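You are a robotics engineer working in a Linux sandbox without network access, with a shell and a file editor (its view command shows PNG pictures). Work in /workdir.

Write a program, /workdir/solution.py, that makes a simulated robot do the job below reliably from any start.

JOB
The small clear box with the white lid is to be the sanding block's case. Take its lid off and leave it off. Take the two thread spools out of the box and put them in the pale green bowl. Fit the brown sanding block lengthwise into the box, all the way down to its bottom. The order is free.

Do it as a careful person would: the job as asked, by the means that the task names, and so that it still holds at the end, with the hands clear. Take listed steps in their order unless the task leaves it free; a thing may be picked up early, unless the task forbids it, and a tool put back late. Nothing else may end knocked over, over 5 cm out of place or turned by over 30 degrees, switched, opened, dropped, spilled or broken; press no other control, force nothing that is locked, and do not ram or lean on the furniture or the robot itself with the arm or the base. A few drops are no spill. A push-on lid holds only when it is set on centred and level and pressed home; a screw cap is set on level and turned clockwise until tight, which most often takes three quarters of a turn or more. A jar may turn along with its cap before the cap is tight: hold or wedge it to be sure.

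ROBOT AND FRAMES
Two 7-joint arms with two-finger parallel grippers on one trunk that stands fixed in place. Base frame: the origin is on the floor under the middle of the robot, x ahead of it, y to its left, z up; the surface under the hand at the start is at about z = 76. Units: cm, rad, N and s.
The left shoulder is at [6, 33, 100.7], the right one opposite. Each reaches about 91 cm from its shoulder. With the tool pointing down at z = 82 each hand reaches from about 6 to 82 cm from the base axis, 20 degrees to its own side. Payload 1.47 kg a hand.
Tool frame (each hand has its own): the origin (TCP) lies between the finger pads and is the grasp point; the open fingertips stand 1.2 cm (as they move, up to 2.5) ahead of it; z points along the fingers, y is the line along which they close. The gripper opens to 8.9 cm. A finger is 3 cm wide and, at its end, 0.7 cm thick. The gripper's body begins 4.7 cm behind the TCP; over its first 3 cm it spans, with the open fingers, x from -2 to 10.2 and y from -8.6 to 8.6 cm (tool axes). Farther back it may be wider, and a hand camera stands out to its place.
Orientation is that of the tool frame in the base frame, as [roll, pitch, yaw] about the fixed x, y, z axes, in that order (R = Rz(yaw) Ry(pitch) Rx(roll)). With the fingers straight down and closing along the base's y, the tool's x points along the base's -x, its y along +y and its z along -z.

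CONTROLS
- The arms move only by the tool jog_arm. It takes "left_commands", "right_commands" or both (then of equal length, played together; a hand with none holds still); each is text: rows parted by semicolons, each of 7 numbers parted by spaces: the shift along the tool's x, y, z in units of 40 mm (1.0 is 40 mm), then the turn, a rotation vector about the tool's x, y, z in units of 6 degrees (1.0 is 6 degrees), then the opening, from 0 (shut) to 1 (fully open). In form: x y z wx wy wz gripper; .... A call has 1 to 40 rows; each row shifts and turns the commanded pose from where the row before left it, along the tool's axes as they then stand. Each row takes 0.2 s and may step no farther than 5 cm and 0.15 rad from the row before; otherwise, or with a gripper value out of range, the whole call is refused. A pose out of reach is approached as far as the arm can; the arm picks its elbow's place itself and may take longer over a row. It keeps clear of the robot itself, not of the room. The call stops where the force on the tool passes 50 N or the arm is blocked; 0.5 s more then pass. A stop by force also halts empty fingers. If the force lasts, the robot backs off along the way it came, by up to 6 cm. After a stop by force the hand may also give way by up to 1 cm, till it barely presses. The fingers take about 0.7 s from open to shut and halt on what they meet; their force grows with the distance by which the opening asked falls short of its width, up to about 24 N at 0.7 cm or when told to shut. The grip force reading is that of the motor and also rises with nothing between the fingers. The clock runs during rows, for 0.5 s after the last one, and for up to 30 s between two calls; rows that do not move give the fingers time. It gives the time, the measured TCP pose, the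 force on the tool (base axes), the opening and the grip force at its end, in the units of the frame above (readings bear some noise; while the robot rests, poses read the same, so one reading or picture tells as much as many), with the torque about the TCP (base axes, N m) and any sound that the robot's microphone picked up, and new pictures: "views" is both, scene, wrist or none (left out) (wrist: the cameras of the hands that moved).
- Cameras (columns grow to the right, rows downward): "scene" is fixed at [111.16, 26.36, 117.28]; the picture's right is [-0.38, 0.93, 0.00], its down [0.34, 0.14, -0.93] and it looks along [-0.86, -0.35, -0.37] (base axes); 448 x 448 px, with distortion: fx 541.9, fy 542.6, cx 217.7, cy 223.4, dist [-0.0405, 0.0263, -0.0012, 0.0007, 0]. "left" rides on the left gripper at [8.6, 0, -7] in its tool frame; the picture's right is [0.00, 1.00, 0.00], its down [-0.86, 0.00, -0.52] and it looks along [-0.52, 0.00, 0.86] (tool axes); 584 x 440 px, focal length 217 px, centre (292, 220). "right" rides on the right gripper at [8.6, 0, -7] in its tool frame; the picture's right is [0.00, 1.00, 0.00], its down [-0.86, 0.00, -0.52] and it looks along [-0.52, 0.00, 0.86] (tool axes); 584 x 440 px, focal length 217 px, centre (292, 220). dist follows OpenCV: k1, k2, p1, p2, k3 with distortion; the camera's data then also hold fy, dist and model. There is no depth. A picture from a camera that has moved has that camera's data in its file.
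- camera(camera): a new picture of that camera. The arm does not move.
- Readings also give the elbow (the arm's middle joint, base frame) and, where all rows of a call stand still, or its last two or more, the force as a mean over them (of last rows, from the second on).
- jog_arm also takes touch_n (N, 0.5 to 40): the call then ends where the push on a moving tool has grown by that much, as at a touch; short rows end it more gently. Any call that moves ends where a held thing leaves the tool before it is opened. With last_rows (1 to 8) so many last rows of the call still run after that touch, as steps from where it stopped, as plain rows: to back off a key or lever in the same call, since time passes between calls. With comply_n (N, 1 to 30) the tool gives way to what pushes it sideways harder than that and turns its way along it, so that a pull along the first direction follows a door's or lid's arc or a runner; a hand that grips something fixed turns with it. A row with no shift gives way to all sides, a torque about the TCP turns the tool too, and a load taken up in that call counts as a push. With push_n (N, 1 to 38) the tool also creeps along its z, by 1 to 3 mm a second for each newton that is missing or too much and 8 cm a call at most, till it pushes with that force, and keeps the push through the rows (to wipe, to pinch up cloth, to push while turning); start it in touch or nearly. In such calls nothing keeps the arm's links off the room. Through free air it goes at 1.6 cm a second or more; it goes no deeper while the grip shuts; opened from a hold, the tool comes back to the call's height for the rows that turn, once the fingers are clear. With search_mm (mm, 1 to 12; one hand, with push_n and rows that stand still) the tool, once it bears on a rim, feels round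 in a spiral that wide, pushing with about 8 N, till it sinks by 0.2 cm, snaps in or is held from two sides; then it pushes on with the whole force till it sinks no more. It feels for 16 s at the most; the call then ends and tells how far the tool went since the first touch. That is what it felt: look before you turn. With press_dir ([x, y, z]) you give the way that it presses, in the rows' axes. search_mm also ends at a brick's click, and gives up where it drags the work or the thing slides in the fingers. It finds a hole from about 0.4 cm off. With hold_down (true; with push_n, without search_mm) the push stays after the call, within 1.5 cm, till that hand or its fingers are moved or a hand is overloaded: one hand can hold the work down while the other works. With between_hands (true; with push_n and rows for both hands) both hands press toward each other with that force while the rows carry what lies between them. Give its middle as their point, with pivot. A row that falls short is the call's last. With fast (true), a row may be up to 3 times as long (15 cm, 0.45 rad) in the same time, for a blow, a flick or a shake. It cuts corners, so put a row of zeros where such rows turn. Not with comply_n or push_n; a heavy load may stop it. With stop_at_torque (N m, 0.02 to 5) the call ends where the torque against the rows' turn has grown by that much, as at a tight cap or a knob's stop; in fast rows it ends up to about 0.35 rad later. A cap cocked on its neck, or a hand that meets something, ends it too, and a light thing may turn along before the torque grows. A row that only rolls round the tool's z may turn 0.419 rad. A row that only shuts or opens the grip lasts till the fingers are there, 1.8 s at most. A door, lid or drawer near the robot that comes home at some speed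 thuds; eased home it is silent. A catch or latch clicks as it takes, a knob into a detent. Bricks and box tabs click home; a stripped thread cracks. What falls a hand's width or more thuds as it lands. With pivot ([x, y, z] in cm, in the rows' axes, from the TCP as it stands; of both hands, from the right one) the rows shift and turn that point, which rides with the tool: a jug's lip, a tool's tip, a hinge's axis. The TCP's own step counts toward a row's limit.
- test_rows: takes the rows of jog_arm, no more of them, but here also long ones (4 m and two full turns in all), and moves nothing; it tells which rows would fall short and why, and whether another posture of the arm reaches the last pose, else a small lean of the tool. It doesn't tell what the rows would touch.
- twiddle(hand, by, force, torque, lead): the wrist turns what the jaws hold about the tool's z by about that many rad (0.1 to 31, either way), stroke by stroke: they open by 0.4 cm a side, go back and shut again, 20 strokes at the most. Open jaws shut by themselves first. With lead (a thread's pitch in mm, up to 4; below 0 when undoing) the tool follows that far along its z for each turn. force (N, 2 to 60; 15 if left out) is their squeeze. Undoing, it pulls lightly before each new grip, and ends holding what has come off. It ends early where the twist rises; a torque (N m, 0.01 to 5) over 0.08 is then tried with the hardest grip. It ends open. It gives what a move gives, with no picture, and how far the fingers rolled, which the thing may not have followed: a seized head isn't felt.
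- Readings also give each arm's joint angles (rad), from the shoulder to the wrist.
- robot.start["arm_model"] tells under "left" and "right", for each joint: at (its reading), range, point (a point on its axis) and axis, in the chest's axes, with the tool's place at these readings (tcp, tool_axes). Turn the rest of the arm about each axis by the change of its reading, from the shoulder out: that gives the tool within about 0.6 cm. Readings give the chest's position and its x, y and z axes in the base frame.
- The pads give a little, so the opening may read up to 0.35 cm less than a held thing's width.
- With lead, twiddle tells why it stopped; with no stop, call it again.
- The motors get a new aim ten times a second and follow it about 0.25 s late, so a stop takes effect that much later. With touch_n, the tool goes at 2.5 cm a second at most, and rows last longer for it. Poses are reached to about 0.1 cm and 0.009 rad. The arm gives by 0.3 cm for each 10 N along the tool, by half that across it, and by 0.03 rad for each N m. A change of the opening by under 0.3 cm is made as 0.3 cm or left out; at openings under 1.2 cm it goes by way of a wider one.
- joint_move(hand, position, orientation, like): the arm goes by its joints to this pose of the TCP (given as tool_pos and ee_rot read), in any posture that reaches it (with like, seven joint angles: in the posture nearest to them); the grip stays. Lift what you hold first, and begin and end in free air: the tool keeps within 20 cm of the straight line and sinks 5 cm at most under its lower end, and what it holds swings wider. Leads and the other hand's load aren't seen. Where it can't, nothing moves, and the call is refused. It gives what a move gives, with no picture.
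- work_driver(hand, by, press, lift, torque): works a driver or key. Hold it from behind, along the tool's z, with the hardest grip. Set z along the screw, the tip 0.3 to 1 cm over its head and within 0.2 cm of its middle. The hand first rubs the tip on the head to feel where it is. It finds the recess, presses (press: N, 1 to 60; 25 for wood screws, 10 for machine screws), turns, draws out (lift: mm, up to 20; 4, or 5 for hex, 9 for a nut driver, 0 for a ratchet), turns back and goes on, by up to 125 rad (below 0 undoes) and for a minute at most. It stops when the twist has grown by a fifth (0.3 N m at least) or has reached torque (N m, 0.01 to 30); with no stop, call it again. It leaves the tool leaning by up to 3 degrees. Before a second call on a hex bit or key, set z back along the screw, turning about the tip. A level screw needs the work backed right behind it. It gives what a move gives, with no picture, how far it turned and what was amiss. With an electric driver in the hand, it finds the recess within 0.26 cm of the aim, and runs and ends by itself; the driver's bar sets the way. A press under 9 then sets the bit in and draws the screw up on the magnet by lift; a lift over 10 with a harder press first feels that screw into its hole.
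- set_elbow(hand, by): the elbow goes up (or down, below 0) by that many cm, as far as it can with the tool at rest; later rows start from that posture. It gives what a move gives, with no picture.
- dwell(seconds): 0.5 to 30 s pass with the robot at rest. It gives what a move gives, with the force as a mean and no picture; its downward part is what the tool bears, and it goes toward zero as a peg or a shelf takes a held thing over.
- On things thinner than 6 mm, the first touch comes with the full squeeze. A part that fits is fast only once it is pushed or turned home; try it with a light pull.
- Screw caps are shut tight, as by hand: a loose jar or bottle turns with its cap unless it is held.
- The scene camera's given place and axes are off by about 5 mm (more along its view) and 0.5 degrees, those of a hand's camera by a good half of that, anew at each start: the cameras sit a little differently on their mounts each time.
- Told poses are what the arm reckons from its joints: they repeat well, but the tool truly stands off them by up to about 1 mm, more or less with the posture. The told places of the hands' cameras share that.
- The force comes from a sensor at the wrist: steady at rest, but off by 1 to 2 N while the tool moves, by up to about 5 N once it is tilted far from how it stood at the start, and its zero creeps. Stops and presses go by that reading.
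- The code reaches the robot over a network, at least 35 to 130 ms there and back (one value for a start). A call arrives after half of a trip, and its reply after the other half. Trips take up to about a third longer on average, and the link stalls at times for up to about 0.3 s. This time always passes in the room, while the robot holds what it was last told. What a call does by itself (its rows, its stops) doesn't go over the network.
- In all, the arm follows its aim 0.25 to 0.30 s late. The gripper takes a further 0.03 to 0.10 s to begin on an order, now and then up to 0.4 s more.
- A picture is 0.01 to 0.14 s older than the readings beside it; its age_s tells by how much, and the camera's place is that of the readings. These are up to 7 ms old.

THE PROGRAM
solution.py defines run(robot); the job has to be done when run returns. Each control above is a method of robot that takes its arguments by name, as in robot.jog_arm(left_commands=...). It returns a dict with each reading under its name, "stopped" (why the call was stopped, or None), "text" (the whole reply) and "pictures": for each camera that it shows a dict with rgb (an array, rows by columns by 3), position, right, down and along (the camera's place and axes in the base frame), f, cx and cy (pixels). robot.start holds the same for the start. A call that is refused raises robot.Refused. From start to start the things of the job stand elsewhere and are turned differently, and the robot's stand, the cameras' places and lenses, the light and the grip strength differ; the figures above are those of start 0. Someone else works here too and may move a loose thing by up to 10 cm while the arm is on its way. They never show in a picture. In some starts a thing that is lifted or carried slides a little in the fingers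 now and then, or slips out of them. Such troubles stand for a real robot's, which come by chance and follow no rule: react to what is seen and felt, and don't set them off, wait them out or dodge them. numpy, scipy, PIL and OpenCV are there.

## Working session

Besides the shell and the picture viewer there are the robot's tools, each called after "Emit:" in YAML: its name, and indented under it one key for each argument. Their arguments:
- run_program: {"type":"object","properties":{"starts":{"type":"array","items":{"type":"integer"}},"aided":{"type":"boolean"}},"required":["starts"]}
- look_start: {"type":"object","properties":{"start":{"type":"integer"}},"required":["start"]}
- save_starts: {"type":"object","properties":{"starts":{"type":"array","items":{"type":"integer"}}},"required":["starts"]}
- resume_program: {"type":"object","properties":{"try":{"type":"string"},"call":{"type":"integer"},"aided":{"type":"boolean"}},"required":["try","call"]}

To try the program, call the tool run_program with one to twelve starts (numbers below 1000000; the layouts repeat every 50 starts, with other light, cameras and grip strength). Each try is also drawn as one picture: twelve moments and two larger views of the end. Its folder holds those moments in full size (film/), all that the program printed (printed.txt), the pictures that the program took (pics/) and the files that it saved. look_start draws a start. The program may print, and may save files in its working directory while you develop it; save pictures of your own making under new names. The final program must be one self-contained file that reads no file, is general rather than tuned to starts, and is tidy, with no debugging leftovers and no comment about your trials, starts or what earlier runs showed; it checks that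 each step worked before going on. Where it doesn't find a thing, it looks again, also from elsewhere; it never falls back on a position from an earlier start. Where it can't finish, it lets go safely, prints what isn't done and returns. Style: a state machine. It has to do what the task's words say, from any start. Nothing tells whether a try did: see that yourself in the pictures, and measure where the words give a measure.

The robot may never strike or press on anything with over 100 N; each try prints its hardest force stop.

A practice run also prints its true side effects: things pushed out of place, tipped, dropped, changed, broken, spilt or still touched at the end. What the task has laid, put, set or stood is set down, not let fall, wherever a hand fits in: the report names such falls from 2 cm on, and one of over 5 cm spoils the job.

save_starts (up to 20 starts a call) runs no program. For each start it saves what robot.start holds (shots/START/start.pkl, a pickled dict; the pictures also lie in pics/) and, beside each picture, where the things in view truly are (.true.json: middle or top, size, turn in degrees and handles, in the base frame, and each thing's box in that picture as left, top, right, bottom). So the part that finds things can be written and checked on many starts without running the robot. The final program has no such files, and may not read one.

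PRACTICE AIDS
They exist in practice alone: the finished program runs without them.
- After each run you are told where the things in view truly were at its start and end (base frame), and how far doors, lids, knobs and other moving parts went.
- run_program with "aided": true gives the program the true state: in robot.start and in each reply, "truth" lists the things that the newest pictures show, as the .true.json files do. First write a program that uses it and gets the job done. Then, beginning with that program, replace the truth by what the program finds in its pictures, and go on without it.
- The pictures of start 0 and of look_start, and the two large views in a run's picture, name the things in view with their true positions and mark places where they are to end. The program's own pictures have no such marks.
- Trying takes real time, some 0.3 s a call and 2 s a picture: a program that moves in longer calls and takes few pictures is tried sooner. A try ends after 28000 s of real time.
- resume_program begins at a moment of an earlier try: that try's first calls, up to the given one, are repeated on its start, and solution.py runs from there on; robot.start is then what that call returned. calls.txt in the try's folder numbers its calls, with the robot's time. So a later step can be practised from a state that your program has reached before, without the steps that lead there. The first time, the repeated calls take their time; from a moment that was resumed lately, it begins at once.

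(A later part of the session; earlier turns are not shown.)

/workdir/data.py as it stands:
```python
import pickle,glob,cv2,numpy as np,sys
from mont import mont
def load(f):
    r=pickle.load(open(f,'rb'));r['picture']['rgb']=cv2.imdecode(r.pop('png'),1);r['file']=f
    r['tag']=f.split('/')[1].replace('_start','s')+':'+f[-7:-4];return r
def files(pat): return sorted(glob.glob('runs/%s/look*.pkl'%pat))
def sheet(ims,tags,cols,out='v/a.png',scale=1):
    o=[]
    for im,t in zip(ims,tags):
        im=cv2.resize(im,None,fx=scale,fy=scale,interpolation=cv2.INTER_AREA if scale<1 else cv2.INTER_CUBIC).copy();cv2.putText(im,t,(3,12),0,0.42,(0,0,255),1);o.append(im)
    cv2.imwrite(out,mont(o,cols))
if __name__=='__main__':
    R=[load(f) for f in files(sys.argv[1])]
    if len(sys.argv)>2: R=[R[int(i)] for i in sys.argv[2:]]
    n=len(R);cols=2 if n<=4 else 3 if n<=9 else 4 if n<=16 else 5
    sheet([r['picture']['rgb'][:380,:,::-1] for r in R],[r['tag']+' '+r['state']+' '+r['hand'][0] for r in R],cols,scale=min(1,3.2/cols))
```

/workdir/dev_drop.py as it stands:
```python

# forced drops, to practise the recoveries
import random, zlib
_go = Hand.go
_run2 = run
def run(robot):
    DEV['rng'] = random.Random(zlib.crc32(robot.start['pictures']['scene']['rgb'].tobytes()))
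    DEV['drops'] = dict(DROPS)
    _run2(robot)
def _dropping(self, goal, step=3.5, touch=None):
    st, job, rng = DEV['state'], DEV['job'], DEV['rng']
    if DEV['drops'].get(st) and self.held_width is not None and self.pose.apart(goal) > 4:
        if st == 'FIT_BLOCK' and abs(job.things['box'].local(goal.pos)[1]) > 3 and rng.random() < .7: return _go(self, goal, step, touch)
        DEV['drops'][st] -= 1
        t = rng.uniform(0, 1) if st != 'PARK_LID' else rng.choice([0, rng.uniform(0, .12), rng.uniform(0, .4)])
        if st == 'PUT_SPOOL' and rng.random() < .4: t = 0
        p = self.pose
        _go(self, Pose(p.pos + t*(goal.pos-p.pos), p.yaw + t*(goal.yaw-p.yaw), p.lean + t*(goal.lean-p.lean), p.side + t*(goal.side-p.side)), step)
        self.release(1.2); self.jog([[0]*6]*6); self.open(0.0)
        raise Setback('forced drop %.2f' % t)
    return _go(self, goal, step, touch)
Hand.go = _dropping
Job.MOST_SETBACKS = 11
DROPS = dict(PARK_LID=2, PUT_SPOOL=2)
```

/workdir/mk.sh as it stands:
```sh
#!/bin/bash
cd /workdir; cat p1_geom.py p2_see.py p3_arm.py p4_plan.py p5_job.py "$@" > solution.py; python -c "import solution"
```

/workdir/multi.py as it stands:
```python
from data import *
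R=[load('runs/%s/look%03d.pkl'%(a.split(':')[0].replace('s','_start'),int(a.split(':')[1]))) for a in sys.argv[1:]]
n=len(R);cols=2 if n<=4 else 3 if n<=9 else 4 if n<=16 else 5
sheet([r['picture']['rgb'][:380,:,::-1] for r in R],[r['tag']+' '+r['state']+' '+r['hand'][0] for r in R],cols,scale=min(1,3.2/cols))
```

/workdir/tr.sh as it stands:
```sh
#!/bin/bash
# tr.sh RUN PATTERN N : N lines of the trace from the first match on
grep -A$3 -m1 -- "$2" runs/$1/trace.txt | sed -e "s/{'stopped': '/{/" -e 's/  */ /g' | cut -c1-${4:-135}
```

Emit:
run_program:
  starts: [71,72,74,75]
  aided: true

```text
start 71: the program ran to its end; ended at 618 s after 350 calls; force stops 0; side effects: none; picture: runs/037_start71/film.png
truly, at the start (base frame, cm): notions box middle [58.0, -10.0, 79.0], turned 0.0 degrees; thread spool middle [55.0, -10.0, 78.5], turned -90.0 degrees; bead bowl middle [52.4, 23.1, 78.6], turned -57.0 degrees; thread spool middle [61.0, -10.0, 78.5], turned -90.0 degrees; sanding block middle [73.0, 6.5, 77.5], turned -93.0 degrees; lid middle [58.0, -10.0, 81.9], turned 0.0 degrees; spring clamp middle [69.3, 25.5, 76.5], turned -75.0 degrees; fifth clamp jaw middle [70.5, 26.1, 76.5], turned to -0.0 degrees (shut 0.0, open 34.0); spring clamp middle [71.3, 32.0, 76.5], turned -24.0 degrees; fourth clamp jaw middle [71.5, 33.3, 76.5], turned to -0.0 degrees (shut 0.0, open 34.0); spring clamp middle [70.6, 37.3, 76.5], turned 22.0 degrees; third clamp jaw middle [69.8, 38.4, 76.5], turned to -0.0 degrees (shut 0.0, open 34.0)
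truly, at the end (base frame, cm): notions box middle [58.2, -9.8, 79.0], turned 0.0 degrees; thread spool middle [54.7, 22.4, 77.8], turned 171.0 degrees; bead bowl middle [53.2, 22.9, 78.6], turned -56.0 degrees; thread spool middle [51.5, 23.2, 78.5], turned -160.0 degrees; sanding block middle [73.0, 6.5, 77.5], turned -93.0 degrees; lid middle [57.7, -29.8, 77.8], turned 0.0 degrees; first clamp jaw middle [70.4, 49.1, 76.5], turned to -0.0 degrees (shut 0.0, open 34.0); spring clamp middle [71.0, 47.8, 76.5], turned 10.0 degrees; spring clamp middle [71.2, 42.9, 76.5], turned -12.0 degrees; second clamp jaw middle [71.2, 44.3, 76.5], turned to -0.0 degrees (shut 0.0, open 34.0); third clamp jaw middle [69.8, 38.4, 76.5], turned to -0.0 degrees (shut 0.0, open 34.0); spring clamp middle [70.6, 37.3, 76.5], turned 22.0 degrees
truly, parts that move: fifth clamp jaw turns from 0 (shut) to 34 (open) degrees: -0 at the start, -0 to -0 on the way, -0 at the end; fourth clamp jaw turns from 0 (shut) to 34 (open) degrees: -0 at the start, -0 to -0 on the way, -0 at the end; third clamp jaw turns from 0 (shut) to 34 (open) degrees: -0 at the start, -0 to -0 on the way, -0 at the end; first clamp jaw turns from 0 (shut) to 34 (open) degrees: -0 at the start, -0 to -0 on the way, -0 at the end; second clamp jaw turns from 0 (shut) to 34 (open) degrees: -0 at the start, -0 to -0 on the way, -0 at the end; glue stick slides from 0 (shut) to 60 (open) mm: 0 at the start, 0 to 0 on the way, 0 at the end; glue gun switch slides from 0 (shut) to 6 (open) mm: -0 at the start, -0 to -0 on the way, -0 at the end; glue gun trigger turns from 0 (shut) to 17 (open) degrees: -0 at the start, -0 to -0 on the way, -0 at the end
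drop yellow box
n12 PUT_SPOOL: dropped
n21 PICK_SPOOL: the fingers do not get round the yellow spool
drop yellow box
n26 PUT_SPOOL: dropped
drop green box
n31 PUT_SPOOL: dropped
n43 PICK_SPOOL: the fingers do not get round the green spool
drop green box
n48 PUT_SPOOL: dropped
n48 RECOVER: the left hand fell short of its goal
! see n49 CHECK_LID green: None | ([56.9, -11.8, 78.5], 122.0, 180)
n58 PICK_SPOOL: the fingers do not get round the yellow spool
aside yellow direct
Not done: the block down in the box
looks 83 cpu 41 press []

start 72: the program ran to its end; ended at 492 s after 275 calls; force stops 0; side effects: none; picture: runs/037_start72/film.png
truly, at the start (base frame, cm): notions box middle [58.0, -15.0, 79.0], turned 0.0 degrees; thread spool middle [55.0, -15.0, 78.5], turned -90.0 degrees; bead bowl middle [54.1, -1.2, 78.6], turned 177.0 degrees; thread spool middle [61.0, -15.0, 78.5], turned -90.0 degrees; sanding block middle [66.1, 11.8, 77.5], turned -168.0 degrees; lid middle [58.0, -15.0, 81.9], turned 0.0 degrees
truly, at the end (base frame, cm): notions box middle [58.7, -14.4, 79.0], turned 0.0 degrees; thread spool middle [53.9, -1.3, 77.8], turned -153.0 degrees; bead bowl middle [53.6, -1.4, 78.6], turned 179.0 degrees; thread spool middle [55.3, -0.3, 78.5], turned -45.0 degrees; sanding block middle [66.1, 11.8, 77.5], turned -168.0 degrees; lid middle [57.7, -34.0, 77.8], turned 0.0 degrees; third clamp jaw middle [69.8, 33.4, 76.5], turned to -0.0 degrees (shut 0.0, open 34.0); spring clamp middle [70.6, 32.3, 76.5], turned 22.0 degrees
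truly, parts that move: first clamp jaw turns from 0 (shut) to 34 (open) degrees: -0 at the start, -0 to -0 on the way, -0 at the end; second clamp jaw turns from 0 (shut) to 34 (open) degrees: -0 at the start, -0 to -0 on the way, -0 at the end; third clamp jaw turns from 0 (shut) to 34 (open) degrees: -0 at the start, -0 to -0 on the way, -0 at the end; fourth clamp jaw turns from 0 (shut) to 34 (open) degrees: -0 at the start, -0 to -0 on the way, -0 at the end; fifth clamp jaw turns from 0 (shut) to 34 (open) degrees: -0 at the start, -0 to -0 on the way, -0 at the end; glue stick slides from 0 (shut) to 60 (open) mm: 0 at the start, 0 to 0 on the way, 0 at the end
drop yellow box
n12 PUT_SPOOL: dropped
drop green table
n17 PUT_SPOOL: dropped
drop yellow box
n22 PUT_SPOOL: dropped
n27 PICK_SPOOL: the right hand lost what it held
drop green box
n32 PUT_SPOOL: dropped
n39 PICK_SPOOL: the fingers do not get round the yellow spool
aside yellow direct
Not done: the block down in the box
looks 60 cpu 34 press []

start 74: the program ran to its end; ended at 514 s after 297 calls; force stops 0; side effects: none; picture: runs/037_start74/film.png
truly, at the start (base frame, cm): notions box middle [58.0, -10.0, 79.0], turned 0.0 degrees; thread spool middle [55.0, -10.0, 78.5], turned -90.0 degrees; bead bowl middle [59.5, 26.0, 78.6], turned 84.0 degrees; thread spool middle [61.0, -10.0, 78.5], turned -90.0 degrees; sanding block middle [58.0, 0.4, 77.5], turned 172.0 degrees; lid middle [58.0, -10.0, 81.9], turned 0.0 degrees; spring clamp middle [69.3, 25.5, 76.5], turned -75.0 degrees; fifth clamp jaw middle [70.5, 26.2, 76.5], turned to -0.0 degrees (shut 0.0, open 34.0); spring clamp middle [71.3, 32.0, 76.5], turned -24.0 degrees; fourth clamp jaw middle [71.5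, 33.3, 76.5], turned to -0.0 degrees (shut 0.0, open 34.0); spring clamp middle [70.6, 37.3, 76.5], turned 22.0 degrees; third clamp jaw middle [69.8, 38.4, 76.5], turned to -0.0 degrees (shut 0.0, open 34.0)
truly, at the end (base frame, cm): notions box middle [58.1, -9.6, 79.0], turned 0.0 degrees; thread spool middle [62.4, 26.9, 78.1], turned -37.0 degrees; bead bowl middle [61.1, 26.8, 78.6], turned 87.0 degrees; thread spool middle [59.3, 27.1, 77.8], turned -6.0 degrees; sanding block middle [58.0, 0.4, 77.5], turned 172.0 degrees; lid middle [57.8, -28.1, 77.8], turned 0.0 degrees; first clamp jaw middle [70.4, 49.1, 76.5], turned to -0.0 degrees (shut 0.0, open 34.0); spring clamp middle [71.0, 47.8, 76.5], turned 10.0 degrees; spring clamp middle [71.2, 42.9, 76.5], turned -12.0 degrees; second clamp jaw middle [71.1, 44.3, 76.5], turned to -0.0 degrees (shut 0.0, open 34.0); third clamp jaw middle [69.8, 38.4, 76.5], turned to -0.0 degrees (shut 0.0, open 34.0); spring clamp middle [70.6, 37.3, 76.5], turned 22.0 degrees; fourth clamp jaw middle [71.5, 33.3, 76.5], turned to -0.0 degrees (shut 0.0, open 34.0)
truly, parts that move: fifth clamp jaw turns from 0 (shut) to 34 (open) degrees: -0 at the start, -0 to -0 on the way, -0 at the end; fourth clamp jaw turns from 0 (shut) to 34 (open) degrees: -0 at the start, -0 to -0 on the way, -0 at the end; third clamp jaw turns from 0 (shut) to 34 (open) degrees: -0 at the start, -0 to -0 on the way, -0 at the end; first clamp jaw turns from 0 (shut) to 34 (open) degrees: -0 at the start, -0 to -0 on the way, -0 at the end; second clamp jaw turns from 0 (shut) to 34 (open) degrees: -0 at the start, -0 to -0 on the way, -0 at the end; glue stick slides from 0 (shut) to 60 (open) mm: 0 at the start, 0 to 0 on the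 way, 0 at the end; glue gun switch slides from 0 (shut) to 6 (open) mm: -0 at the start, -0 to -0 on the way, -0 at the end; glue gun trigger turns from 0 (shut) to 17 (open) degrees: -0 at the start, -0 to -0 on the way, -0 at the end
n12 PUT_SPOOL: the left hand fell short of its goal
aside yellow direct
drop yellow box
n16 PUT_SPOOL: dropped
drop green box
n21 PUT_SPOOL: dropped
! see n25 PICK_SPOOL yellow: 55.7 -8.0 77.6 y16 l90 s0 | ([56.0, -9.8, 77.8], -141.0, 90)
n26 PICK_SPOOL: the left hand lost what it held
n31 PICK_SPOOL: the right fingers stopped at 2.3 cm
n34 PICK_SPOOL: the fingers do not get round the green spool
! see n35 DRAG_CLEAR green: None | ([63.3, -9.0, 78.5], -24.0, 180)
n38 PICK_SPOOL: the fingers do not get round the green spool
n41 PICK_SPOOL: the fingers do not get round the green spool
drop green box
n46 PUT_SPOOL: dropped
! see n50 PICK_SPOOL green: 57.0 -8.4 77.6 y24 l90 s0 | ([57.5, -9.7, 77.8], -66.0, 90)
n53 PICK_SPOOL: the fingers do not get round the yellow spool
n58 PICK_SPOOL: the left hand lost what it held
Not done: the block down in the box
looks 69 cpu 41 press []

start 75: the program ran to its end; ended at 363 s after 202 calls; force stops 0; side effects: none; picture: runs/037_start75/film.png
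truly, at the start (base frame, cm): notions box middle [58.0, -15.0, 79.0], turned 0.0 degrees; thread spool middle [55.0, -15.0, 78.5], turned -90.0 degrees; bead bowl middle [47.3, 26.4, 78.6], turned -10.0 degrees; thread spool middle [61.0, -15.0, 78.5], turned -90.0 degrees; sanding block middle [65.9, 11.2, 77.5], turned 12.0 degrees; lid middle [58.0, -15.0, 81.9], turned 0.0 degrees; spring clamp middle [69.3, 20.5, 76.5], turned -75.0 degrees; fifth clamp jaw middle [70.5, 21.1, 76.5], turned to -0.0 degrees (shut 0.0, open 34.0); spring clamp middle [71.3, 27.0, 76.5], turned -24.0 degrees; fourth clamp jaw middle [71.5, 28.3, 76.5], turned to -0.0 degrees (shut 0.0, open 34.0); spring clamp middle [70.6, 32.3, 76.5], turned 22.0 degrees; third clamp jaw middle [69.8, 33.4, 76.5], turned to -0.0 degrees (shut 0.0, open 34.0); spring clamp middle [71.2, 37.9, 76.5], turned -12.0 degrees
truly, at the end (base frame, cm): notions box middle [58.4, -18.2, 79.0], turned 1.0 degrees; thread spool middle [45.5, 26.5, 77.8], turned 173.0 degrees; bead bowl middle [47.1, 26.3, 78.6], turned -10.0 degrees; thread spool middle [48.4, 26.2, 77.8], turned 173.0 degrees; sanding block middle [65.9, 11.2, 77.5], turned 12.0 degrees; lid middle [58.1, -33.9, 77.8], turned 0.0 degrees; first clamp jaw middle [70.4, 44.1, 76.5], turned to -0.0 degrees (shut 0.0, open 34.0); spring clamp middle [71.0, 42.8, 76.5], turned 10.0 degrees; second clamp jaw middle [71.2, 39.3, 76.5], turned to -0.0 degrees (shut 0.0, open 34.0); spring clamp middle [71.2, 37.9, 76.5], turned -12.0 degrees; third clamp jaw middle [69.8, 33.4, 76.5], turned to -0.0 degrees (shut 0.0, open 34.0); spring clamp middle [70.6, 32.3, 76.5], turned 22.0 degrees
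truly, parts that move: fifth clamp jaw turns from 0 (shut) to 34 (open) degrees: -0 at the start, -0 to -0 on the way, -0 at the end; fourth clamp jaw turns from 0 (shut) to 34 (open) degrees: -0 at the start, -0 to -0 on the way, -0 at the end; third clamp jaw turns from 0 (shut) to 34 (open) degrees: -0 at the start, -0 to -0 on the way, -0 at the end; first clamp jaw turns from 0 (shut) to 34 (open) degrees: -0 at the start, -0 to -0 on the way, -0 at the end; second clamp jaw turns from 0 (shut) to 34 (open) degrees: -0 at the start, -0 to -0 on the way, -0 at the end; glue stick slides from 0 (shut) to 60 (open) mm: 0 at the start, 0 to 0 on the way, 0 at the end
drop yellow box
n12 PUT_SPOOL: dropped
! see n13 CHECK_LID yellow: 54.3 -12.9 78.5 y0 l0 s0 | ([54.8, -14.2, 78.8], -75.0, 44)
drop green table
n17 PUT_SPOOL: dropped
! see n18 CHECK_LID yellow: 54.2 -12.8 78.5 y0 l0 s0 | ([54.8, -14.2, 78.8], -75.0, 44)
n22 PUT_SPOOL: the left hand fell short of its goal
aside green direct
n28 PICK_SPOOL: the fingers do not get round the yellow spool
! see n29 DRAG_CLEAR yellow: 53.3 -15.9 78.5 y0 l0 s0 | ([54.3, -17.4, 78.7], -122.0, 57)
n31 PICK_SPOOL: the fingers do not get round the yellow spool
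! see n35 PICK_SPOOL yellow: 54.2 -16.3 77.6 y-72 l90 s0 | ([54.6, -17.2, 77.8], -164.0, 90)
n36 PUT_SPOOL: the right hand fell short of its goal
aside yellow direct
Not done: the block down in the box
looks 42 cpu 25 press []
```

```bash
cd /workdir && sed -i 's/^DROPS = .*/DROPS = dict(FIT_BLOCK=2)/' dev_drop.py && ./mk.sh dev.py dev_drop.py
```

```text
(no output)
```

Emit:
run_program:
  starts: [76,77,78,79,80,81]
  aided: true

```text
start 76: the program ran to its end; ended at 419 s after 241 calls; force stops 0; side effects: none; picture: runs/038_start76/film.png
truly, at the start (base frame, cm): notions box middle [53.0, -10.0, 79.0], turned 0.0 degrees; thread spool middle [50.0, -10.0, 78.5], turned -90.0 degrees; bead bowl middle [51.2, 29.4, 78.6], turned -23.0 degrees; thread spool middle [56.0, -10.0, 78.5], turned -90.0 degrees; sanding block middle [61.9, 12.4, 77.5], turned 134.0 degrees; lid middle [53.0, -10.0, 81.9], turned 0.0 degrees; spring clamp middle [64.3, 25.5, 76.5], turned -75.0 degrees; fifth clamp jaw middle [65.5, 26.2, 76.5], turned to -0.0 degrees (shut 0.0, open 34.0); spring clamp middle [66.3, 32.0, 76.5], turned -24.0 degrees; fourth clamp jaw middle [66.5, 33.3, 76.5], turned to -0.0 degrees (shut 0.0, open 34.0); spring clamp middle [65.6, 37.3, 76.5], turned 22.0 degrees; third clamp jaw middle [64.8, 38.4, 76.5], turned to -0.0 degrees (shut 0.0, open 34.0); glue stick middle [72.3, -29.9, 77.4], slid to 0.0 (shut 0.0, open 6.0); spring clamp middle [66.2, 42.9, 76.5], turned -12.0 degrees; second clamp jaw middle [66.2, 44.3, 76.5], turned to -0.0 degrees (shut 0.0, open 34.0)
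truly, at the end (base frame, cm): notions box middle [53.8, -23.6, 79.0], turned 3.0 degrees; thread spool middle [49.8, 29.5, 78.5], turned -95.0 degrees; bead bowl middle [51.2, 29.4, 78.6], turned -23.0 degrees; thread spool middle [53.1, 29.3, 78.5], turned -95.0 degrees; sanding block middle [53.8, -23.6, 79.4], turned -177.0 degrees; lid middle [52.3, -32.4, 77.8], turned 3.0 degrees; glue stick middle [72.3, -29.9, 77.4], slid to 0.0 (shut 0.0, open 6.0); glue gun middle [83.6, -33.2, 77.4], turned 6.0 degrees; clear ruler middle [87.3, -19.7, 76.3], turned -85.0 degrees
truly, parts that move: fifth clamp jaw turns from 0 (shut) to 34 (open) degrees: -0 at the start, -0 to -0 on the way, -0 at the end; fourth clamp jaw turns from 0 (shut) to 34 (open) degrees: -0 at the start, -0 to -0 on the way, -0 at the end; third clamp jaw turns from 0 (shut) to 34 (open) degrees: -0 at the start, -0 to -0 on the way, -0 at the end; glue stick slides from 0 (shut) to 60 (open) mm: 0 at the start, 0 to 0 on the way, 0 at the end; second clamp jaw turns from 0 (shut) to 34 (open) degrees: -0 at the start, -0 to -0 on the way, -0 at the end; first clamp jaw turns from 0 (shut) to 34 (open) degrees: -0 at the start, -0 to -0 on the way, -0 at the end
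n22 FIT_BLOCK: forced drop 0.84
n26 PICK_BLOCK: the fingers do not get round the block
n29 PICK_BLOCK: the fingers do not get round the block
n32 PICK_BLOCK: the fingers do not get round the block
n35 PICK_BLOCK: the fingers do not get round the block
n38 PICK_BLOCK: the fingers do not get round the block
n41 PICK_BLOCK: the fingers do not get round the block
n44 PICK_BLOCK: the fingers do not get round the block
n47 PICK_BLOCK: the fingers do not get round the block
n50 PICK_BLOCK: the fingers do not get round the block
n53 PICK_BLOCK: the fingers do not get round the block
n53 DRAG_CLEAR: the left hand fell short of its goal
While clearing the hands: the left hand fell short of its goal
Not done: the block down in the box
looks 53 cpu 18 press []

start 77: the program ran to its end; ended at 367 s after 221 calls; force stops 0; side effects: none; picture: runs/038_start77/film.png
truly, at the start (base frame, cm): notions box middle [58.0, -10.0, 79.0], turned 0.0 degrees; bead bowl middle [53.3, 19.0, 78.6], turned -145.0 degrees; sanding block middle [65.6, 2.8, 77.5], turned 72.0 degrees; lid middle [58.0, -10.0, 81.9], turned 0.0 degrees; spring clamp middle [69.3, 25.5, 76.5], turned -75.0 degrees; fifth clamp jaw middle [70.5, 26.1, 76.5], turned to -0.0 degrees (shut 0.0, open 34.0); spring clamp middle [71.3, 32.0, 76.5], turned -24.0 degrees; fourth clamp jaw middle [71.5, 33.3, 76.5], turned to -0.0 degrees (shut 0.0, open 34.0); spring clamp middle [70.6, 37.3, 76.5], turned 22.0 degrees; third clamp jaw middle [69.8, 38.4, 76.5], turned to -0.0 degrees (shut 0.0, open 34.0)
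truly, at the end (base frame, cm): notions box middle [58.3, -10.5, 79.0], turned 0.0 degrees; thread spool middle [52.1, 19.3, 78.5], turned -18.0 degrees; bead bowl middle [53.4, 18.9, 78.6], turned -146.0 degrees; thread spool middle [55.3, 18.3, 78.5], turned -108.0 degrees; sanding block middle [58.2, -10.5, 78.6], turned 0.0 degrees; lid middle [58.0, -29.8, 77.8], turned 0.0 degrees
truly, parts that move: fifth clamp jaw turns from 0 (shut) to 34 (open) degrees: -0 at the start, -0 to -0 on the way, -0 at the end; fourth clamp jaw turns from 0 (shut) to 34 (open) degrees: -0 at the start, -0 to -0 on the way, -0 at the end; third clamp jaw turns from 0 (shut) to 34 (open) degrees: -0 at the start, -0 to -0 on the way, -0 at the end; first clamp jaw turns from 0 (shut) to 34 (open) degrees: -0 at the start, -0 to -0 on the way, -0 at the end; second clamp jaw turns from 0 (shut) to 34 (open) degrees: -0 at the start, -0 to -0 on the way, -0 at the end; glue stick slides from 0 (shut) to 60 (open) mm: 0 at the start, 0 to 0 on the way, 0 at the end; glue gun trigger turns from 0 (shut) to 17 (open) degrees: -0 at the start, -0 to -0 on the way, -0 at the end; glue gun switch slides from 0 (shut) to 6 (open) mm: -0 at the start, -0 to -0 on the way, -0 at the end
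moved 5.3 see n19 PICK_BLOCK block: 60.6 4.2 77.5 y72 l-0 s0 | ([59.9, 4.5, 77.5], 72.0, 0)
moved 4.1 see n20 PICK_BLOCK block: 56.6 5.4 77.5 y72 l-0 s0 | ([56.7, 5.5, 77.5], 72.0, 0)
! see n23 FIT_BLOCK box: 58.9 -9.9 76.0 y0 l-0 s0 | ([58.1, -10.1, 79.0], 0.0, 0)
n24 FIT_BLOCK: forced drop 0.27
n31 FIT_BLOCK: forced drop 0.80
! see n35 PICK_BLOCK block: 56.2 -11.6 78.5 y10 l3 s78 | ([59.2, -10.8, 79.5], 7.0, 90)
moved 3.0 see n36 PICK_BLOCK block: 59.1 -10.9 79.1 y8 l0 s90 | ([59.2, -10.8, 79.5], 7.0, 90)
aside block planned
! see n44 FIT_BLOCK box: None | ([58.0, -10.2, 79.0], 0.0, 0)
Done: the lid off the box; both spools in the bowl; the block down in the box
looks 51 cpu 17 press [0.43, 0.85, 0.4]

start 78: the program ran to its end; ended at 345 s after 191 calls; force stops 0; side effects: none; picture: runs/038_start78/film.png
truly, at the start (base frame, cm): notions box middle [68.0, -20.0, 79.0], turned 0.0 degrees; thread spool middle [65.0, -20.0, 78.5], turned -90.0 degrees; bead bowl middle [67.8, 15.3, 78.6], turned 23.0 degrees; thread spool middle [71.0, -20.0, 78.5], turned -90.0 degrees; sanding block middle [79.0, -4.4, 77.5], turned 25.0 degrees; lid middle [68.0, -20.0, 81.9], turned 0.0 degrees
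truly, at the end (base frame, cm): notions box middle [68.6, -22.6, 79.0], turned -1.0 degrees; thread spool middle [69.2, 16.7, 78.5], turned -50.0 degrees; bead bowl middle [67.8, 15.3, 78.6], turned 23.0 degrees; thread spool middle [66.9, 14.5, 78.5], turned -53.0 degrees; sanding block middle [68.7, -22.6, 78.6], turned -1.0 degrees; lid middle [67.9, -40.0, 77.8], turned 0.0 degrees
truly, parts that move: first clamp jaw turns from 0 (shut) to 34 (open) degrees: -0 at the start, -0 to -0 on the way, -0 at the end; second clamp jaw turns from 0 (shut) to 34 (open) degrees: -0 at the start, -0 to -0 on the way, -0 at the end; third clamp jaw turns from 0 (shut) to 34 (open) degrees: -0 at the start, -0 to -0 on the way, -0 at the end; fourth clamp jaw turns from 0 (shut) to 34 (open) degrees: -0 at the start, -0 to -0 on the way, -0 at the end; fifth clamp jaw turns from 0 (shut) to 34 (open) degrees: -0 at the start, -0 to -0 on the way, -0 at the end; glue stick slides from 0 (shut) to 60 (open) mm: 0 at the start, 0 to 0 on the way, 0 at the end
held n21 3.3 0.0 -3.7 y-0 l-30 s-0 -> 0.7 0.1 -6.5 y1 l-43 s0
n22 FIT_BLOCK: forced drop 0.46
moved 5.6 see n27 PICK_BLOCK block: 62.6 -10.4 77.5 y-30 l-0 s0 | ([62.6, -10.4, 77.5], -30.0, 0)
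n30 FIT_BLOCK: forced drop 0.63
Done: the lid off the box; both spools in the bowl; the block down in the box
looks 42 cpu 13 press [0.53, 1.24, 0.51]

start 79: the program ran to its end; ended at 316 s after 179 calls; force stops 0; side effects: none; picture: runs/038_start79/film.png
truly, at the start (base frame, cm): notions box middle [58.0, -10.0, 79.0], turned 0.0 degrees; thread spool middle [55.0, -10.0, 78.5], turned -90.0 degrees; bead bowl middle [49.8, 29.8, 78.6], turned 110.0 degrees; thread spool middle [61.0, -10.0, 78.5], turned -90.0 degrees; sanding block middle [53.6, 13.7, 77.5], turned 149.0 degrees; lid middle [58.0, -10.0, 81.9], turned 0.0 degrees; spring clamp middle [69.3, 25.5, 76.5], turned -75.0 degrees; fifth clamp jaw middle [70.5, 26.1, 76.5], turned to -0.0 degrees (shut 0.0, open 34.0); spring clamp middle [71.3, 32.0, 76.5], turned -24.0 degrees; fourth clamp jaw middle [71.5, 33.3, 76.5], turned to -0.0 degrees (shut 0.0, open 34.0); spring clamp middle [70.6, 37.3, 76.5], turned 22.0 degrees; third clamp jaw middle [69.8, 38.4, 76.5], turned to -0.0 degrees (shut 0.0, open 34.0)
truly, at the end (base frame, cm): notions box middle [58.2, -10.2, 79.0], turned 0.0 degrees; thread spool middle [48.3, 29.9, 78.5], turned -94.0 degrees; bead bowl middle [49.8, 29.8, 78.6], turned 110.0 degrees; thread spool middle [51.8, 29.7, 78.5], turned -94.0 degrees; sanding block middle [58.2, -10.2, 78.6], turned -180.0 degrees; lid middle [57.8, -29.8, 77.8], turned 0.0 degrees; first clamp jaw middle [70.4, 49.1, 76.5], turned to -0.0 degrees (shut 0.0, open 34.0); spring clamp middle [71.0, 47.8, 76.5], turned 10.0 degrees; spring clamp middle [71.2, 42.9, 76.5], turned -12.0 degrees; second clamp jaw middle [71.2, 44.3, 76.5], turned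 to -0.0 degrees (shut 0.0, open 34.0); third clamp jaw middle [69.8, 38.4, 76.5], turned to -0.0 degrees (shut 0.0, open 34.0); spring clamp middle [70.6, 37.3, 76.5], turned 22.0 degrees
truly, parts that move: fifth clamp jaw turns from 0 (shut) to 34 (open) degrees: -0 at the start, -0 to -0 on the way, -0 at the end; fourth clamp jaw turns from 0 (shut) to 34 (open) degrees: -0 at the start, -0 to -0 on the way, -0 at the end; third clamp jaw turns from 0 (shut) to 34 (open) degrees: -0 at the start, -0 to -0 on the way, -0 at the end; first clamp jaw turns from 0 (shut) to 34 (open) degrees: -0 at the start, -0 to -0 on the way, -0 at the end; second clamp jaw turns from 0 (shut) to 34 (open) degrees: -0 at the start, -0 to -0 on the way, -0 at the end; glue stick slides from 0 (shut) to 60 (open) mm: 0 at the start, 0 to 0 on the way, 0 at the end
n21 FIT_BLOCK: forced drop 0.40
n27 FIT_BLOCK: forced drop 0.43
Done: the lid off the box; both spools in the bowl; the block down in the box
looks 39 cpu 13 press [0.48, 1.18, 0.41]

start 80: the program ran to its end; ended at 369 s after 203 calls; force stops 0; side effects: none; picture: runs/038_start80/film.png
truly, at the start (base frame, cm): notions box middle [58.0, -20.0, 79.0], turned 0.0 degrees; thread spool middle [55.0, -20.0, 78.5], turned -90.0 degrees; bead bowl middle [46.4, 15.7, 78.6], turned -19.0 degrees; thread spool middle [61.0, -20.0, 78.5], turned -90.0 degrees; sanding block middle [70.2, 7.0, 77.5], turned 6.0 degrees; lid middle [58.0, -20.0, 81.9], turned 0.0 degrees; glue stick middle [77.3, -39.9, 77.4], slid to 0.0 (shut 0.0, open 6.0); spring clamp middle [69.3, 15.5, 76.5], turned -75.0 degrees; fifth clamp jaw middle [70.5, 16.1, 76.5], turned to -0.0 degrees (shut 0.0, open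 34.0); spring clamp middle [71.3, 22.0, 76.5], turned -24.0 degrees; fourth clamp jaw middle [71.5, 23.3, 76.5], turned to -0.0 degrees (shut 0.0, open 34.0); spring clamp middle [70.6, 27.3, 76.5], turned 22.0 degrees; third clamp jaw middle [69.8, 28.4, 76.5], turned to -0.0 degrees (shut 0.0, open 34.0); glue gun middle [88.6, -43.2, 77.4], turned 6.0 degrees; glue gun trigger middle [86.6, -42.7, 77.4], turned to -0.0 degrees (shut 0.0, open 17.0); spring clamp middle [71.0, 37.8, 76.5], turned 10.0 degrees
truly, at the end (base frame, cm): notions box middle [58.5, -20.0, 79.0], turned 1.0 degrees; thread spool middle [44.8, 16.4, 78.5], turned -50.0 degrees; bead bowl middle [46.4, 15.7, 78.6], turned -19.0 degrees; thread spool middle [48.3, 15.2, 78.5], turned -99.0 degrees; sanding block middle [58.5, -20.0, 78.6], turned 1.0 degrees; lid middle [57.7, -39.7, 77.8], turned 0.0 degrees
truly, parts that move: glue stick slides from 0 (shut) to 60 (open) mm: 0 at the start, 0 to 0 on the way, 0 at the end; fifth clamp jaw turns from 0 (shut) to 34 (open) degrees: -0 at the start, -0 to -0 on the way, -0 at the end; fourth clamp jaw turns from 0 (shut) to 34 (open) degrees: -0 at the start, -0 to -0 on the way, -0 at the end; third clamp jaw turns from 0 (shut) to 34 (open) degrees: -0 at the start, -0 to -0 on the way, -0 at the end; glue gun trigger turns from 0 (shut) to 17 (open) degrees: -0 at the start, -0 to -0 on the way, -0 at the end; first clamp jaw turns from 0 (shut) to 34 (open) degrees: -0 at the start, -0 to -0 on the way, -0 at the end; second clamp jaw turns from 0 (shut) to 34 (open) degrees: -0 at the start, -0 to -0 on the way, -0 at the end
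n12 PUT_SPOOL: the right hand lost what it held
n26 FIT_BLOCK: forced drop 0.32
n32 FIT_BLOCK: forced drop 0.85
Done: the lid off the box; both spools in the bowl; the block down in the box
looks 44 cpu 16 press [0.52, 1.26, 0.47]

start 81: the program ran to its end; ended at 687 s after 366 calls; force stops 0; side effects: none; picture: runs/038_start81/film.png
truly, at the start (base frame, cm): notions box middle [63.0, -15.0, 79.0], turned 0.0 degrees; thread spool middle [60.0, -15.0, 78.5], turned -90.0 degrees; bead bowl middle [52.5, 23.3, 78.6], turned -67.0 degrees; thread spool middle [66.0, -15.0, 78.5], turned -90.0 degrees; sanding block middle [67.0, -2.5, 77.5], turned -114.0 degrees; lid middle [63.0, -15.0, 81.9], turned 0.0 degrees
truly, at the end (base frame, cm): notions box middle [63.2, -15.2, 79.0], turned 2.0 degrees; thread spool middle [51.7, 22.0, 78.5], turned -41.0 degrees; bead bowl middle [52.5, 23.3, 78.6], turned -67.0 degrees; thread spool middle [53.8, 24.8, 78.5], turned -30.0 degrees; sanding block middle [63.7, -5.8, 79.1], turned -174.0 degrees; lid middle [61.7, -33.8, 77.8], turned 0.0 degrees
truly, parts that move: third clamp jaw turns from 0 (shut) to 34 (open) degrees: -0 at the start, -0 to -0 on the way, -0 at the end; second clamp jaw turns from 0 (shut) to 34 (open) degrees: -0 at the start, -0 to -0 on the way, -0 at the end; first clamp jaw turns from 0 (shut) to 34 (open) degrees: -0 at the start, -0 to -0 on the way, -0 at the end; fourth clamp jaw turns from 0 (shut) to 34 (open) degrees: -0 at the start, -0 to -0 on the way, -0 at the end; fifth clamp jaw turns from 0 (shut) to 34 (open) degrees: -0 at the start, -0 to -0 on the way, -0 at the end; glue stick slides from 0 (shut) to 60 (open) mm: 0 at the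 start, 0 to 0 on the way, 0 at the end; glue gun trigger turns from 0 (shut) to 17 (open) degrees: -0 at the start, -0 to -0 on the way, -0 at the end; glue gun switch slides from 0 (shut) to 6 (open) mm: -0 at the start, -0 to -0 on the way, -0 at the end
n21 FIT_BLOCK: the left hand lost what it held
n27 PICK_BLOCK: the right hand lost what it held
held n33 -3.5 0.0 -0.7 y-0 l-15 s0 -> None
n34 FIT_BLOCK: forced drop 0.64
aside block planned
n43 SET_ASIDE: the right hand fell short of its goal
n47 PICK_BLOCK: the fingers do not get round the block
aside block planned
n52 SET_ASIDE: there is no free place for the block
aside block planned
n58 SET_ASIDE: there is no free place for the block
aside block planned
n64 SET_ASIDE: there is no free place for the block
aside block planned
n70 SET_ASIDE: there is no free place for the block
aside block planned
n76 SET_ASIDE: there is no free place for the block
aside block planned
n82 SET_ASIDE: there is no free place for the block
aside block planned
n88 SET_ASIDE: there is no free place for the block
Not done: the block down in the box
looks 88 cpu 30 press []
```

```bash
cd /workdir && grep "see n2[3-9].*\(block\|box\)\|see n3[0-5].*\(block\|box\)" runs/038_start76/trace.txt | cut -c1-130; ./tr.sh 038_start76 'DRAG_CLEAR' 12 140; echo; grep "see n\(3[4-9]\|4[0-9]\|5[0-8]\).*block:" runs/038_start81/trace.txt | cut -c1-130; python multi.py 038s76:25 038s76:28 038s81:46 038s81:48
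```

```text
  see n23 CHECK_LID box: 53.1 -10.0 76.0 y-0 l-0 s0 | ([53.1, -10.0, 79.0], 0.0, 0)
  see n25 CHECK_BLOCK block: 53.1 -9.8 79.2 y-0 l1 s35 | ([53.1, -9.9, 79.4], 180.0, 35)
  see n25 CHECK_BLOCK box: 53.1 -10.0 76.0 y-0 l-0 s0 | ([53.1, -10.0, 79.0], 0.0, 0)
  see n26 DRAG_CLEAR box: 53.1 -11.5 76.0 y-0 l-0 s0 | ([53.1, -11.4, 79.0], 0.0, 0)
  see n27 DRAG_CLEAR block: 53.1 -11.3 79.2 y-1 l-0 s34 | ([53.1, -11.4, 79.4], 180.0, 34)
  see n28 CHECK_BLOCK block: 53.2 -11.3 79.2 y-0 l0 s35 | ([53.1, -11.4, 79.4], 180.0, 34)
  see n28 CHECK_BLOCK box: 53.1 -11.5 76.0 y-0 l-0 s0 | ([53.1, -11.4, 79.0], 0.0, 0)
  see n29 DRAG_CLEAR box: 53.1 -12.8 76.0 y0 l-0 s0 | ([53.2, -12.8, 79.0], 0.0, 0)
  see n30 DRAG_CLEAR block: 53.2 -12.7 79.3 y-1 l-1 s34 | ([53.2, -12.7, 79.4], 180.0, 34)
  see n31 CHECK_BLOCK block: 53.2 -12.7 79.2 y0 l1 s35 | ([53.2, -12.7, 79.4], 180.0, 34)
  see n31 CHECK_BLOCK box: 53.2 -12.9 76.0 y0 l-0 s0 | ([53.2, -12.8, 79.0], 0.0, 0)
  see n32 DRAG_CLEAR box: 53.1 -14.1 76.0 y1 l-0 s0 | ([53.2, -14.1, 79.0], 0.0, 0)
  see n33 DRAG_CLEAR block: 53.2 -14.0 79.2 y0 l-0 s35 | ([53.2, -14.0, 79.4], -180.0, 34)
  see n34 CHECK_BLOCK block: 53.2 -14.0 79.2 y1 l1 s35 | ([53.2, -14.0, 79.4], -180.0, 34)
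  see n34 CHECK_BLOCK box: 53.2 -14.2 76.0 y1 l-0 s0 | ([53.2, -14.1, 79.0], 0.0, 0)
  see n35 DRAG_CLEAR box: 53.2 -15.6 76.0 y1 l-0 s0 | ([53.3, -15.6, 79.0], 1.0, 0)
DRAG_CLEAR 197s n26
 199.5 l [42.21 -9.98 96.06] 0 22 -0 F [0.2, -0.3, 0.8] gap 0.0 
 201.8 l [53.19 -8.77 91.38] -0 -0 0 F [0.0, 0.0, -0.3] gap 0.0 
 205.0 l [53.33 -8.7 85.57] -0 -0 0 F [-0.1, 0.0, -0.1] gap 0.0 4 
 207.5 l [53.34 -8.79 84.64] -0 -0 -0 F [-0.1, 0.0, 0.1] gap 0.0 3 {stopped in row 9 (left hand): the force on the tool changed by as much'}
 212.2 l [ 53.39 -13.82 82.23] -0 0 -0 F [-0.1, 1.8, 4.4] gap 0.0 
 214.4 l [ 53.26 -13.85 88.41] -0 0 -0 F [0.1, 0.0, -0.3] gap 0.0 
 215.3 l [ 53.27 -13.86 89.03] -0 0 -0 F [0.0, 0.1, -0.2] gap 0.0 
 216.8 l [42.2 -9.94 95.94] 0 22 0 F [0.1, 0.4, 0.6] gap 0.0 
 see n26 DRAG_CLEAR box: 53.1 -11.5 76.0 y-0 l-0 s0 | ([53.1, -11.4, 79.0], 0.0, 0)
 218.5 l [ 42.1 -10.02 96.01] 0 22 0 F [0.4, -0.2, 0.9] gap 1.29 
 219.8 l [ 42.04 -14.92 95.95] 0 22 0 F [-0.1, -0.4, 0.8] gap 1.29 
 see n27 DRAG_CLEAR block: 53.1 -11.3 79.2 y-1 l-0 s34 | ([53.1, -11.4, 79.4], 180.0, 34)

  see n34 SURVEY block: 64.5 -15.9 79.1 y4 l-0 s90 | ([64.3, -15.6, 79.5], -175.0, 90)
  see n37 CHECK_BLOCK block: 64.5 -15.6 79.1 y5 l0 s90 | ([64.3, -15.6, 79.5], -175.0, 90)
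  see n38 PICK_BLOCK block: 64.2 -15.8 79.1 y5 l0 s90 | ([64.3, -15.6, 79.5], -175.0, 90)
  see n39 PICK_BLOCK block: 64.2 -15.8 79.1 y5 l0 s90 | ([64.3, -15.6, 79.5], -175.0, 90)
  see n41 PICK_BLOCK block: 64.1 -15.8 79.1 y5 l-0 s90 | ([64.3, -15.6, 79.5], -175.0, 90)
  see n42 PICK_BLOCK block: 63.6 -15.9 79.1 y6 l-0 s90 | ([64.3, -15.6, 79.5], -175.0, 90)
  see n43 SURVEY block: 63.0 -9.1 79.1 y-1 l-0 s90 | ([62.9, -9.1, 79.1], -179.0, 90)
  see n46 CHECK_BLOCK block: 63.0 -9.1 79.1 y0 l-0 s90 | ([62.9, -9.1, 79.1], -179.0, 90)
  see n48 DRAG_CLEAR block: 63.7 -5.1 79.1 y0 l0 s90 | ([63.7, -5.2, 79.1], -179.0, 90)
  see n49 CHECK_BLOCK block: 63.7 -5.2 79.1 y0 l-0 s90 | ([63.7, -5.2, 79.1], -179.0, 90)
  see n50 PICK_BLOCK block: 63.7 -5.3 79.1 y2 l-0 s90 | ([63.7, -5.2, 79.1], -179.0, 90)
  see n51 PICK_BLOCK block: 63.7 -5.4 79.1 y1 l0 s90 | ([63.7, -5.2, 79.1], -179.0, 90)
  see n52 SURVEY block: 63.7 -5.3 79.1 y-1 l0 s90 | ([63.7, -5.3, 79.1], -179.0, 90)
  see n55 CHECK_BLOCK block: 63.7 -5.3 79.1 y1 l-0 s90 | ([63.7, -5.3, 79.1], -179.0, 90)
  see n56 PICK_BLOCK block: 63.7 -5.4 79.1 y2 l-0 s90 | ([63.7, -5.3, 79.1], -179.0, 90)
  see n57 PICK_BLOCK block: 63.7 -5.5 79.1 y2 l-0 s90 | ([63.7, -5.3, 79.1], -179.0, 90)
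  see n58 SURVEY block: 63.7 -5.4 79.1 y0 l0 s90 | ([63.7, -5.3, 79.1], -178.0, 90)
```

View /workdir/v/a.png

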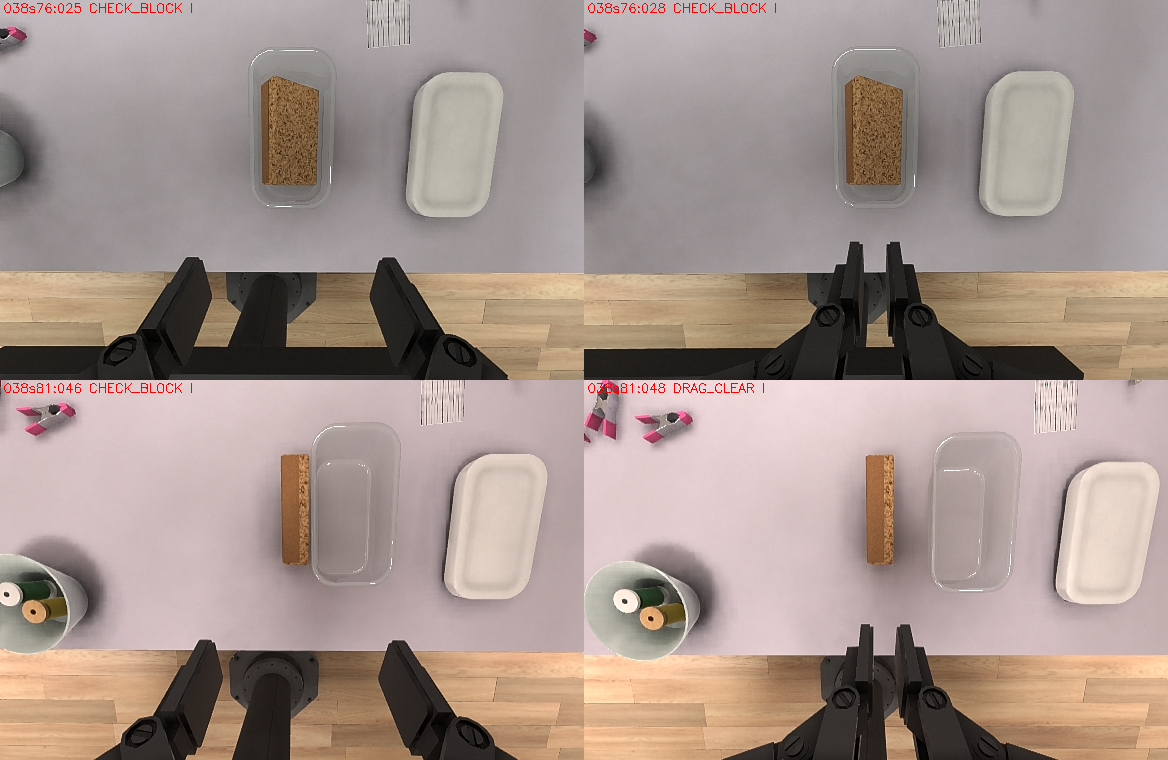

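```bash
cd /workdir && cat ev.py | head -40; grep -A6 "^SET_ASIDE" runs/038_start81/trace.txt | sed -e 's/  */ /g' | cut -c1-170 | head -22; grep cam runs/038_start81/trace.txt
```

```text
from data import *
import time
exec(open('p1_geom.py').read()+open('p2_see.py').read()+open('p4_plan.py').read())
np.set_printoptions(precision=2,suppress=True,linewidth=200)
NAMES={'notions box':'box','lid':'lid','bead bowl':'bowl','sanding block':'block','thread spool':'spool'}
def truth(r,n):
    out=[]
    for o in r['truth']:
        if NAMES[o['name']]==n:
            z={'lid':o['foot_top_z'][1],'box':76,'bowl':76}.get(n,o['centre'][2])
            out.append(Pose.at(*o['centre'][:2],z,wrap(o['yaw'],180),o['tilt']))
    return out
def views(run,states=None):
    R=[load(f) for f in files(run)];S={}
    mk=lambda r,s:View(r['picture'],Pose.at(*r['pose']),r['gap'],s)
    edge=mk(R[0],None).table_edge
    for r in R:
        if r['state']=='CALIBRATE':
            v=mk(r,None);e=find_camera_error(v)
            if e is not None: S[r['hand']]=Sight(e,v.table_colour,edge)
    for r in R:
        if states and r['state'] not in states: continue
        r['things']={k:Pose.at(*p) for k,p in r['things'].items()};r['sight']=S.get(r['hand'])
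        yield r,mk(r,r['sight'])
def runs(pat): return [d.split('/')[1] for p in pat.split(',') for d in sorted(glob.glob('runs/'+p))]
def draw(r,v,items,rows=380):
    im=r['picture']['rgb'][...,::-1].copy()
    c,_=cv2.findContours(v.hidden,cv2.RETR_LIST,cv2.CHAIN_APPROX_NONE);cv2.drawContours(im,c,-1,(255,128,0),1)
    for hull,pose,colr in items:
        if pose is None: continue
        uv=cv2.convexHull((v.project(pose.world(HULLS[hull]))*16).astype(np.int32))
        cv2.polylines(im,[uv],True,colr,1,cv2.LINE_AA,4)
    return im[:rows]
def spool_candidates(v,c): return [x for k in (upright_spools,fallen_spools) for x in k(v,c)]
import json
def raw_views(run):
    """views of an unaided run, from its pics"""
    S={};edge=None
    for f in sorted(glob.glob('runs/%s/pics/*.png'%run)):
        if 'scene' in f or '/000_' in f: continue
SET_ASIDE 318s n43 right [ 67.24 -15.49 82.7 ] 5 15 0 3.9 20.2
 319.1 r [ 67.15 -15.43 91.2 ] 5 15 -0 F [0.0, -0.2, -0.6] gap 3.0 
 321.0 r [65.8 -6.28 90.4 ] 1 15 -27 F [-0.6, 0.0, -0.7] gap 3.0 {'right hand out of reach, approached as far as the arm can': 'row 5 (row 5: joint 1 at its end (1 is at 
RECOVER 321s n43
 327.6 r [65.72 -6.29 82.26] 2 15 -27 F [-0.3, -0.4, 0.2] gap 3.0 3 {'stopped': 'stopped in row 30 (right hand): the force on the tool changed by as mu'}
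 329.0 r [65.72 -6.29 82.26] 2 15 -27 F [0.0, -0.4, -0.1] gap 4.0 
 330.6 r [65.69 -6.24 89.01] 2 15 -27 F [0.0, -0.1, -0.2] gap 4.0 
--
SET_ASIDE 389s n52 right [63.73 -5.17 82.78] 0 0 0 4.6 11.8
 390.1 r [63.63 -5.25 91.48] 1 0 -0 F [0.5, -0.4, -0.5] gap 3.0 
RECOVER 390s n52
 397.0 r [63.71 -5.28 82.75] 1 0 -0 F [0.0, -0.2, 0.2] gap 3.0 3 {'stopped': 'stopped in row 31 (right hand): the force on the tool changed by as mu'}
 398.4 r [63.71 -5.28 82.75] 1 0 -0 F [0.0, -0.2, 0.1] gap 4.0 
 400.0 r [63.63 -5.29 89.03] 1 0 -0 F [0.2, -0.4, -0.2] gap 4.0 
SURVEY 400s n52
--
SET_ASIDE 437s n58 right [63.75 -5.26 82.78] 1 0 0 4.6 11.8
 437.4 r [63.64 -5.3 91.28] 2 -1 -0 F [0.6, -0.4, -0.4] gap 3.0 
RECOVER 437s n58
 444.3 r [63.7 -5.28 82.77] 2 -0 -0 F [0.3, 0.0, 0.4] gap 3.0 3 {'stopped': 'stopped in row 30 (right hand): the force on the tool changed by as mu'}
 445.6 r [63.7 -5.28 82.77] 2 -0 -0 F [0.1, 0.1, 0.3] gap 4.0 
 447.2 r [63.64 -5.3 89.01] 2 -0 -0 F [0.2, -0.3, -0.1] gap 4.0 
  cam [0.28 0.47 0.39] [0.11 0.01] 46.0
  cam [-0.06 -0.14 -0.01] [0.05 0.03] 46.0
```

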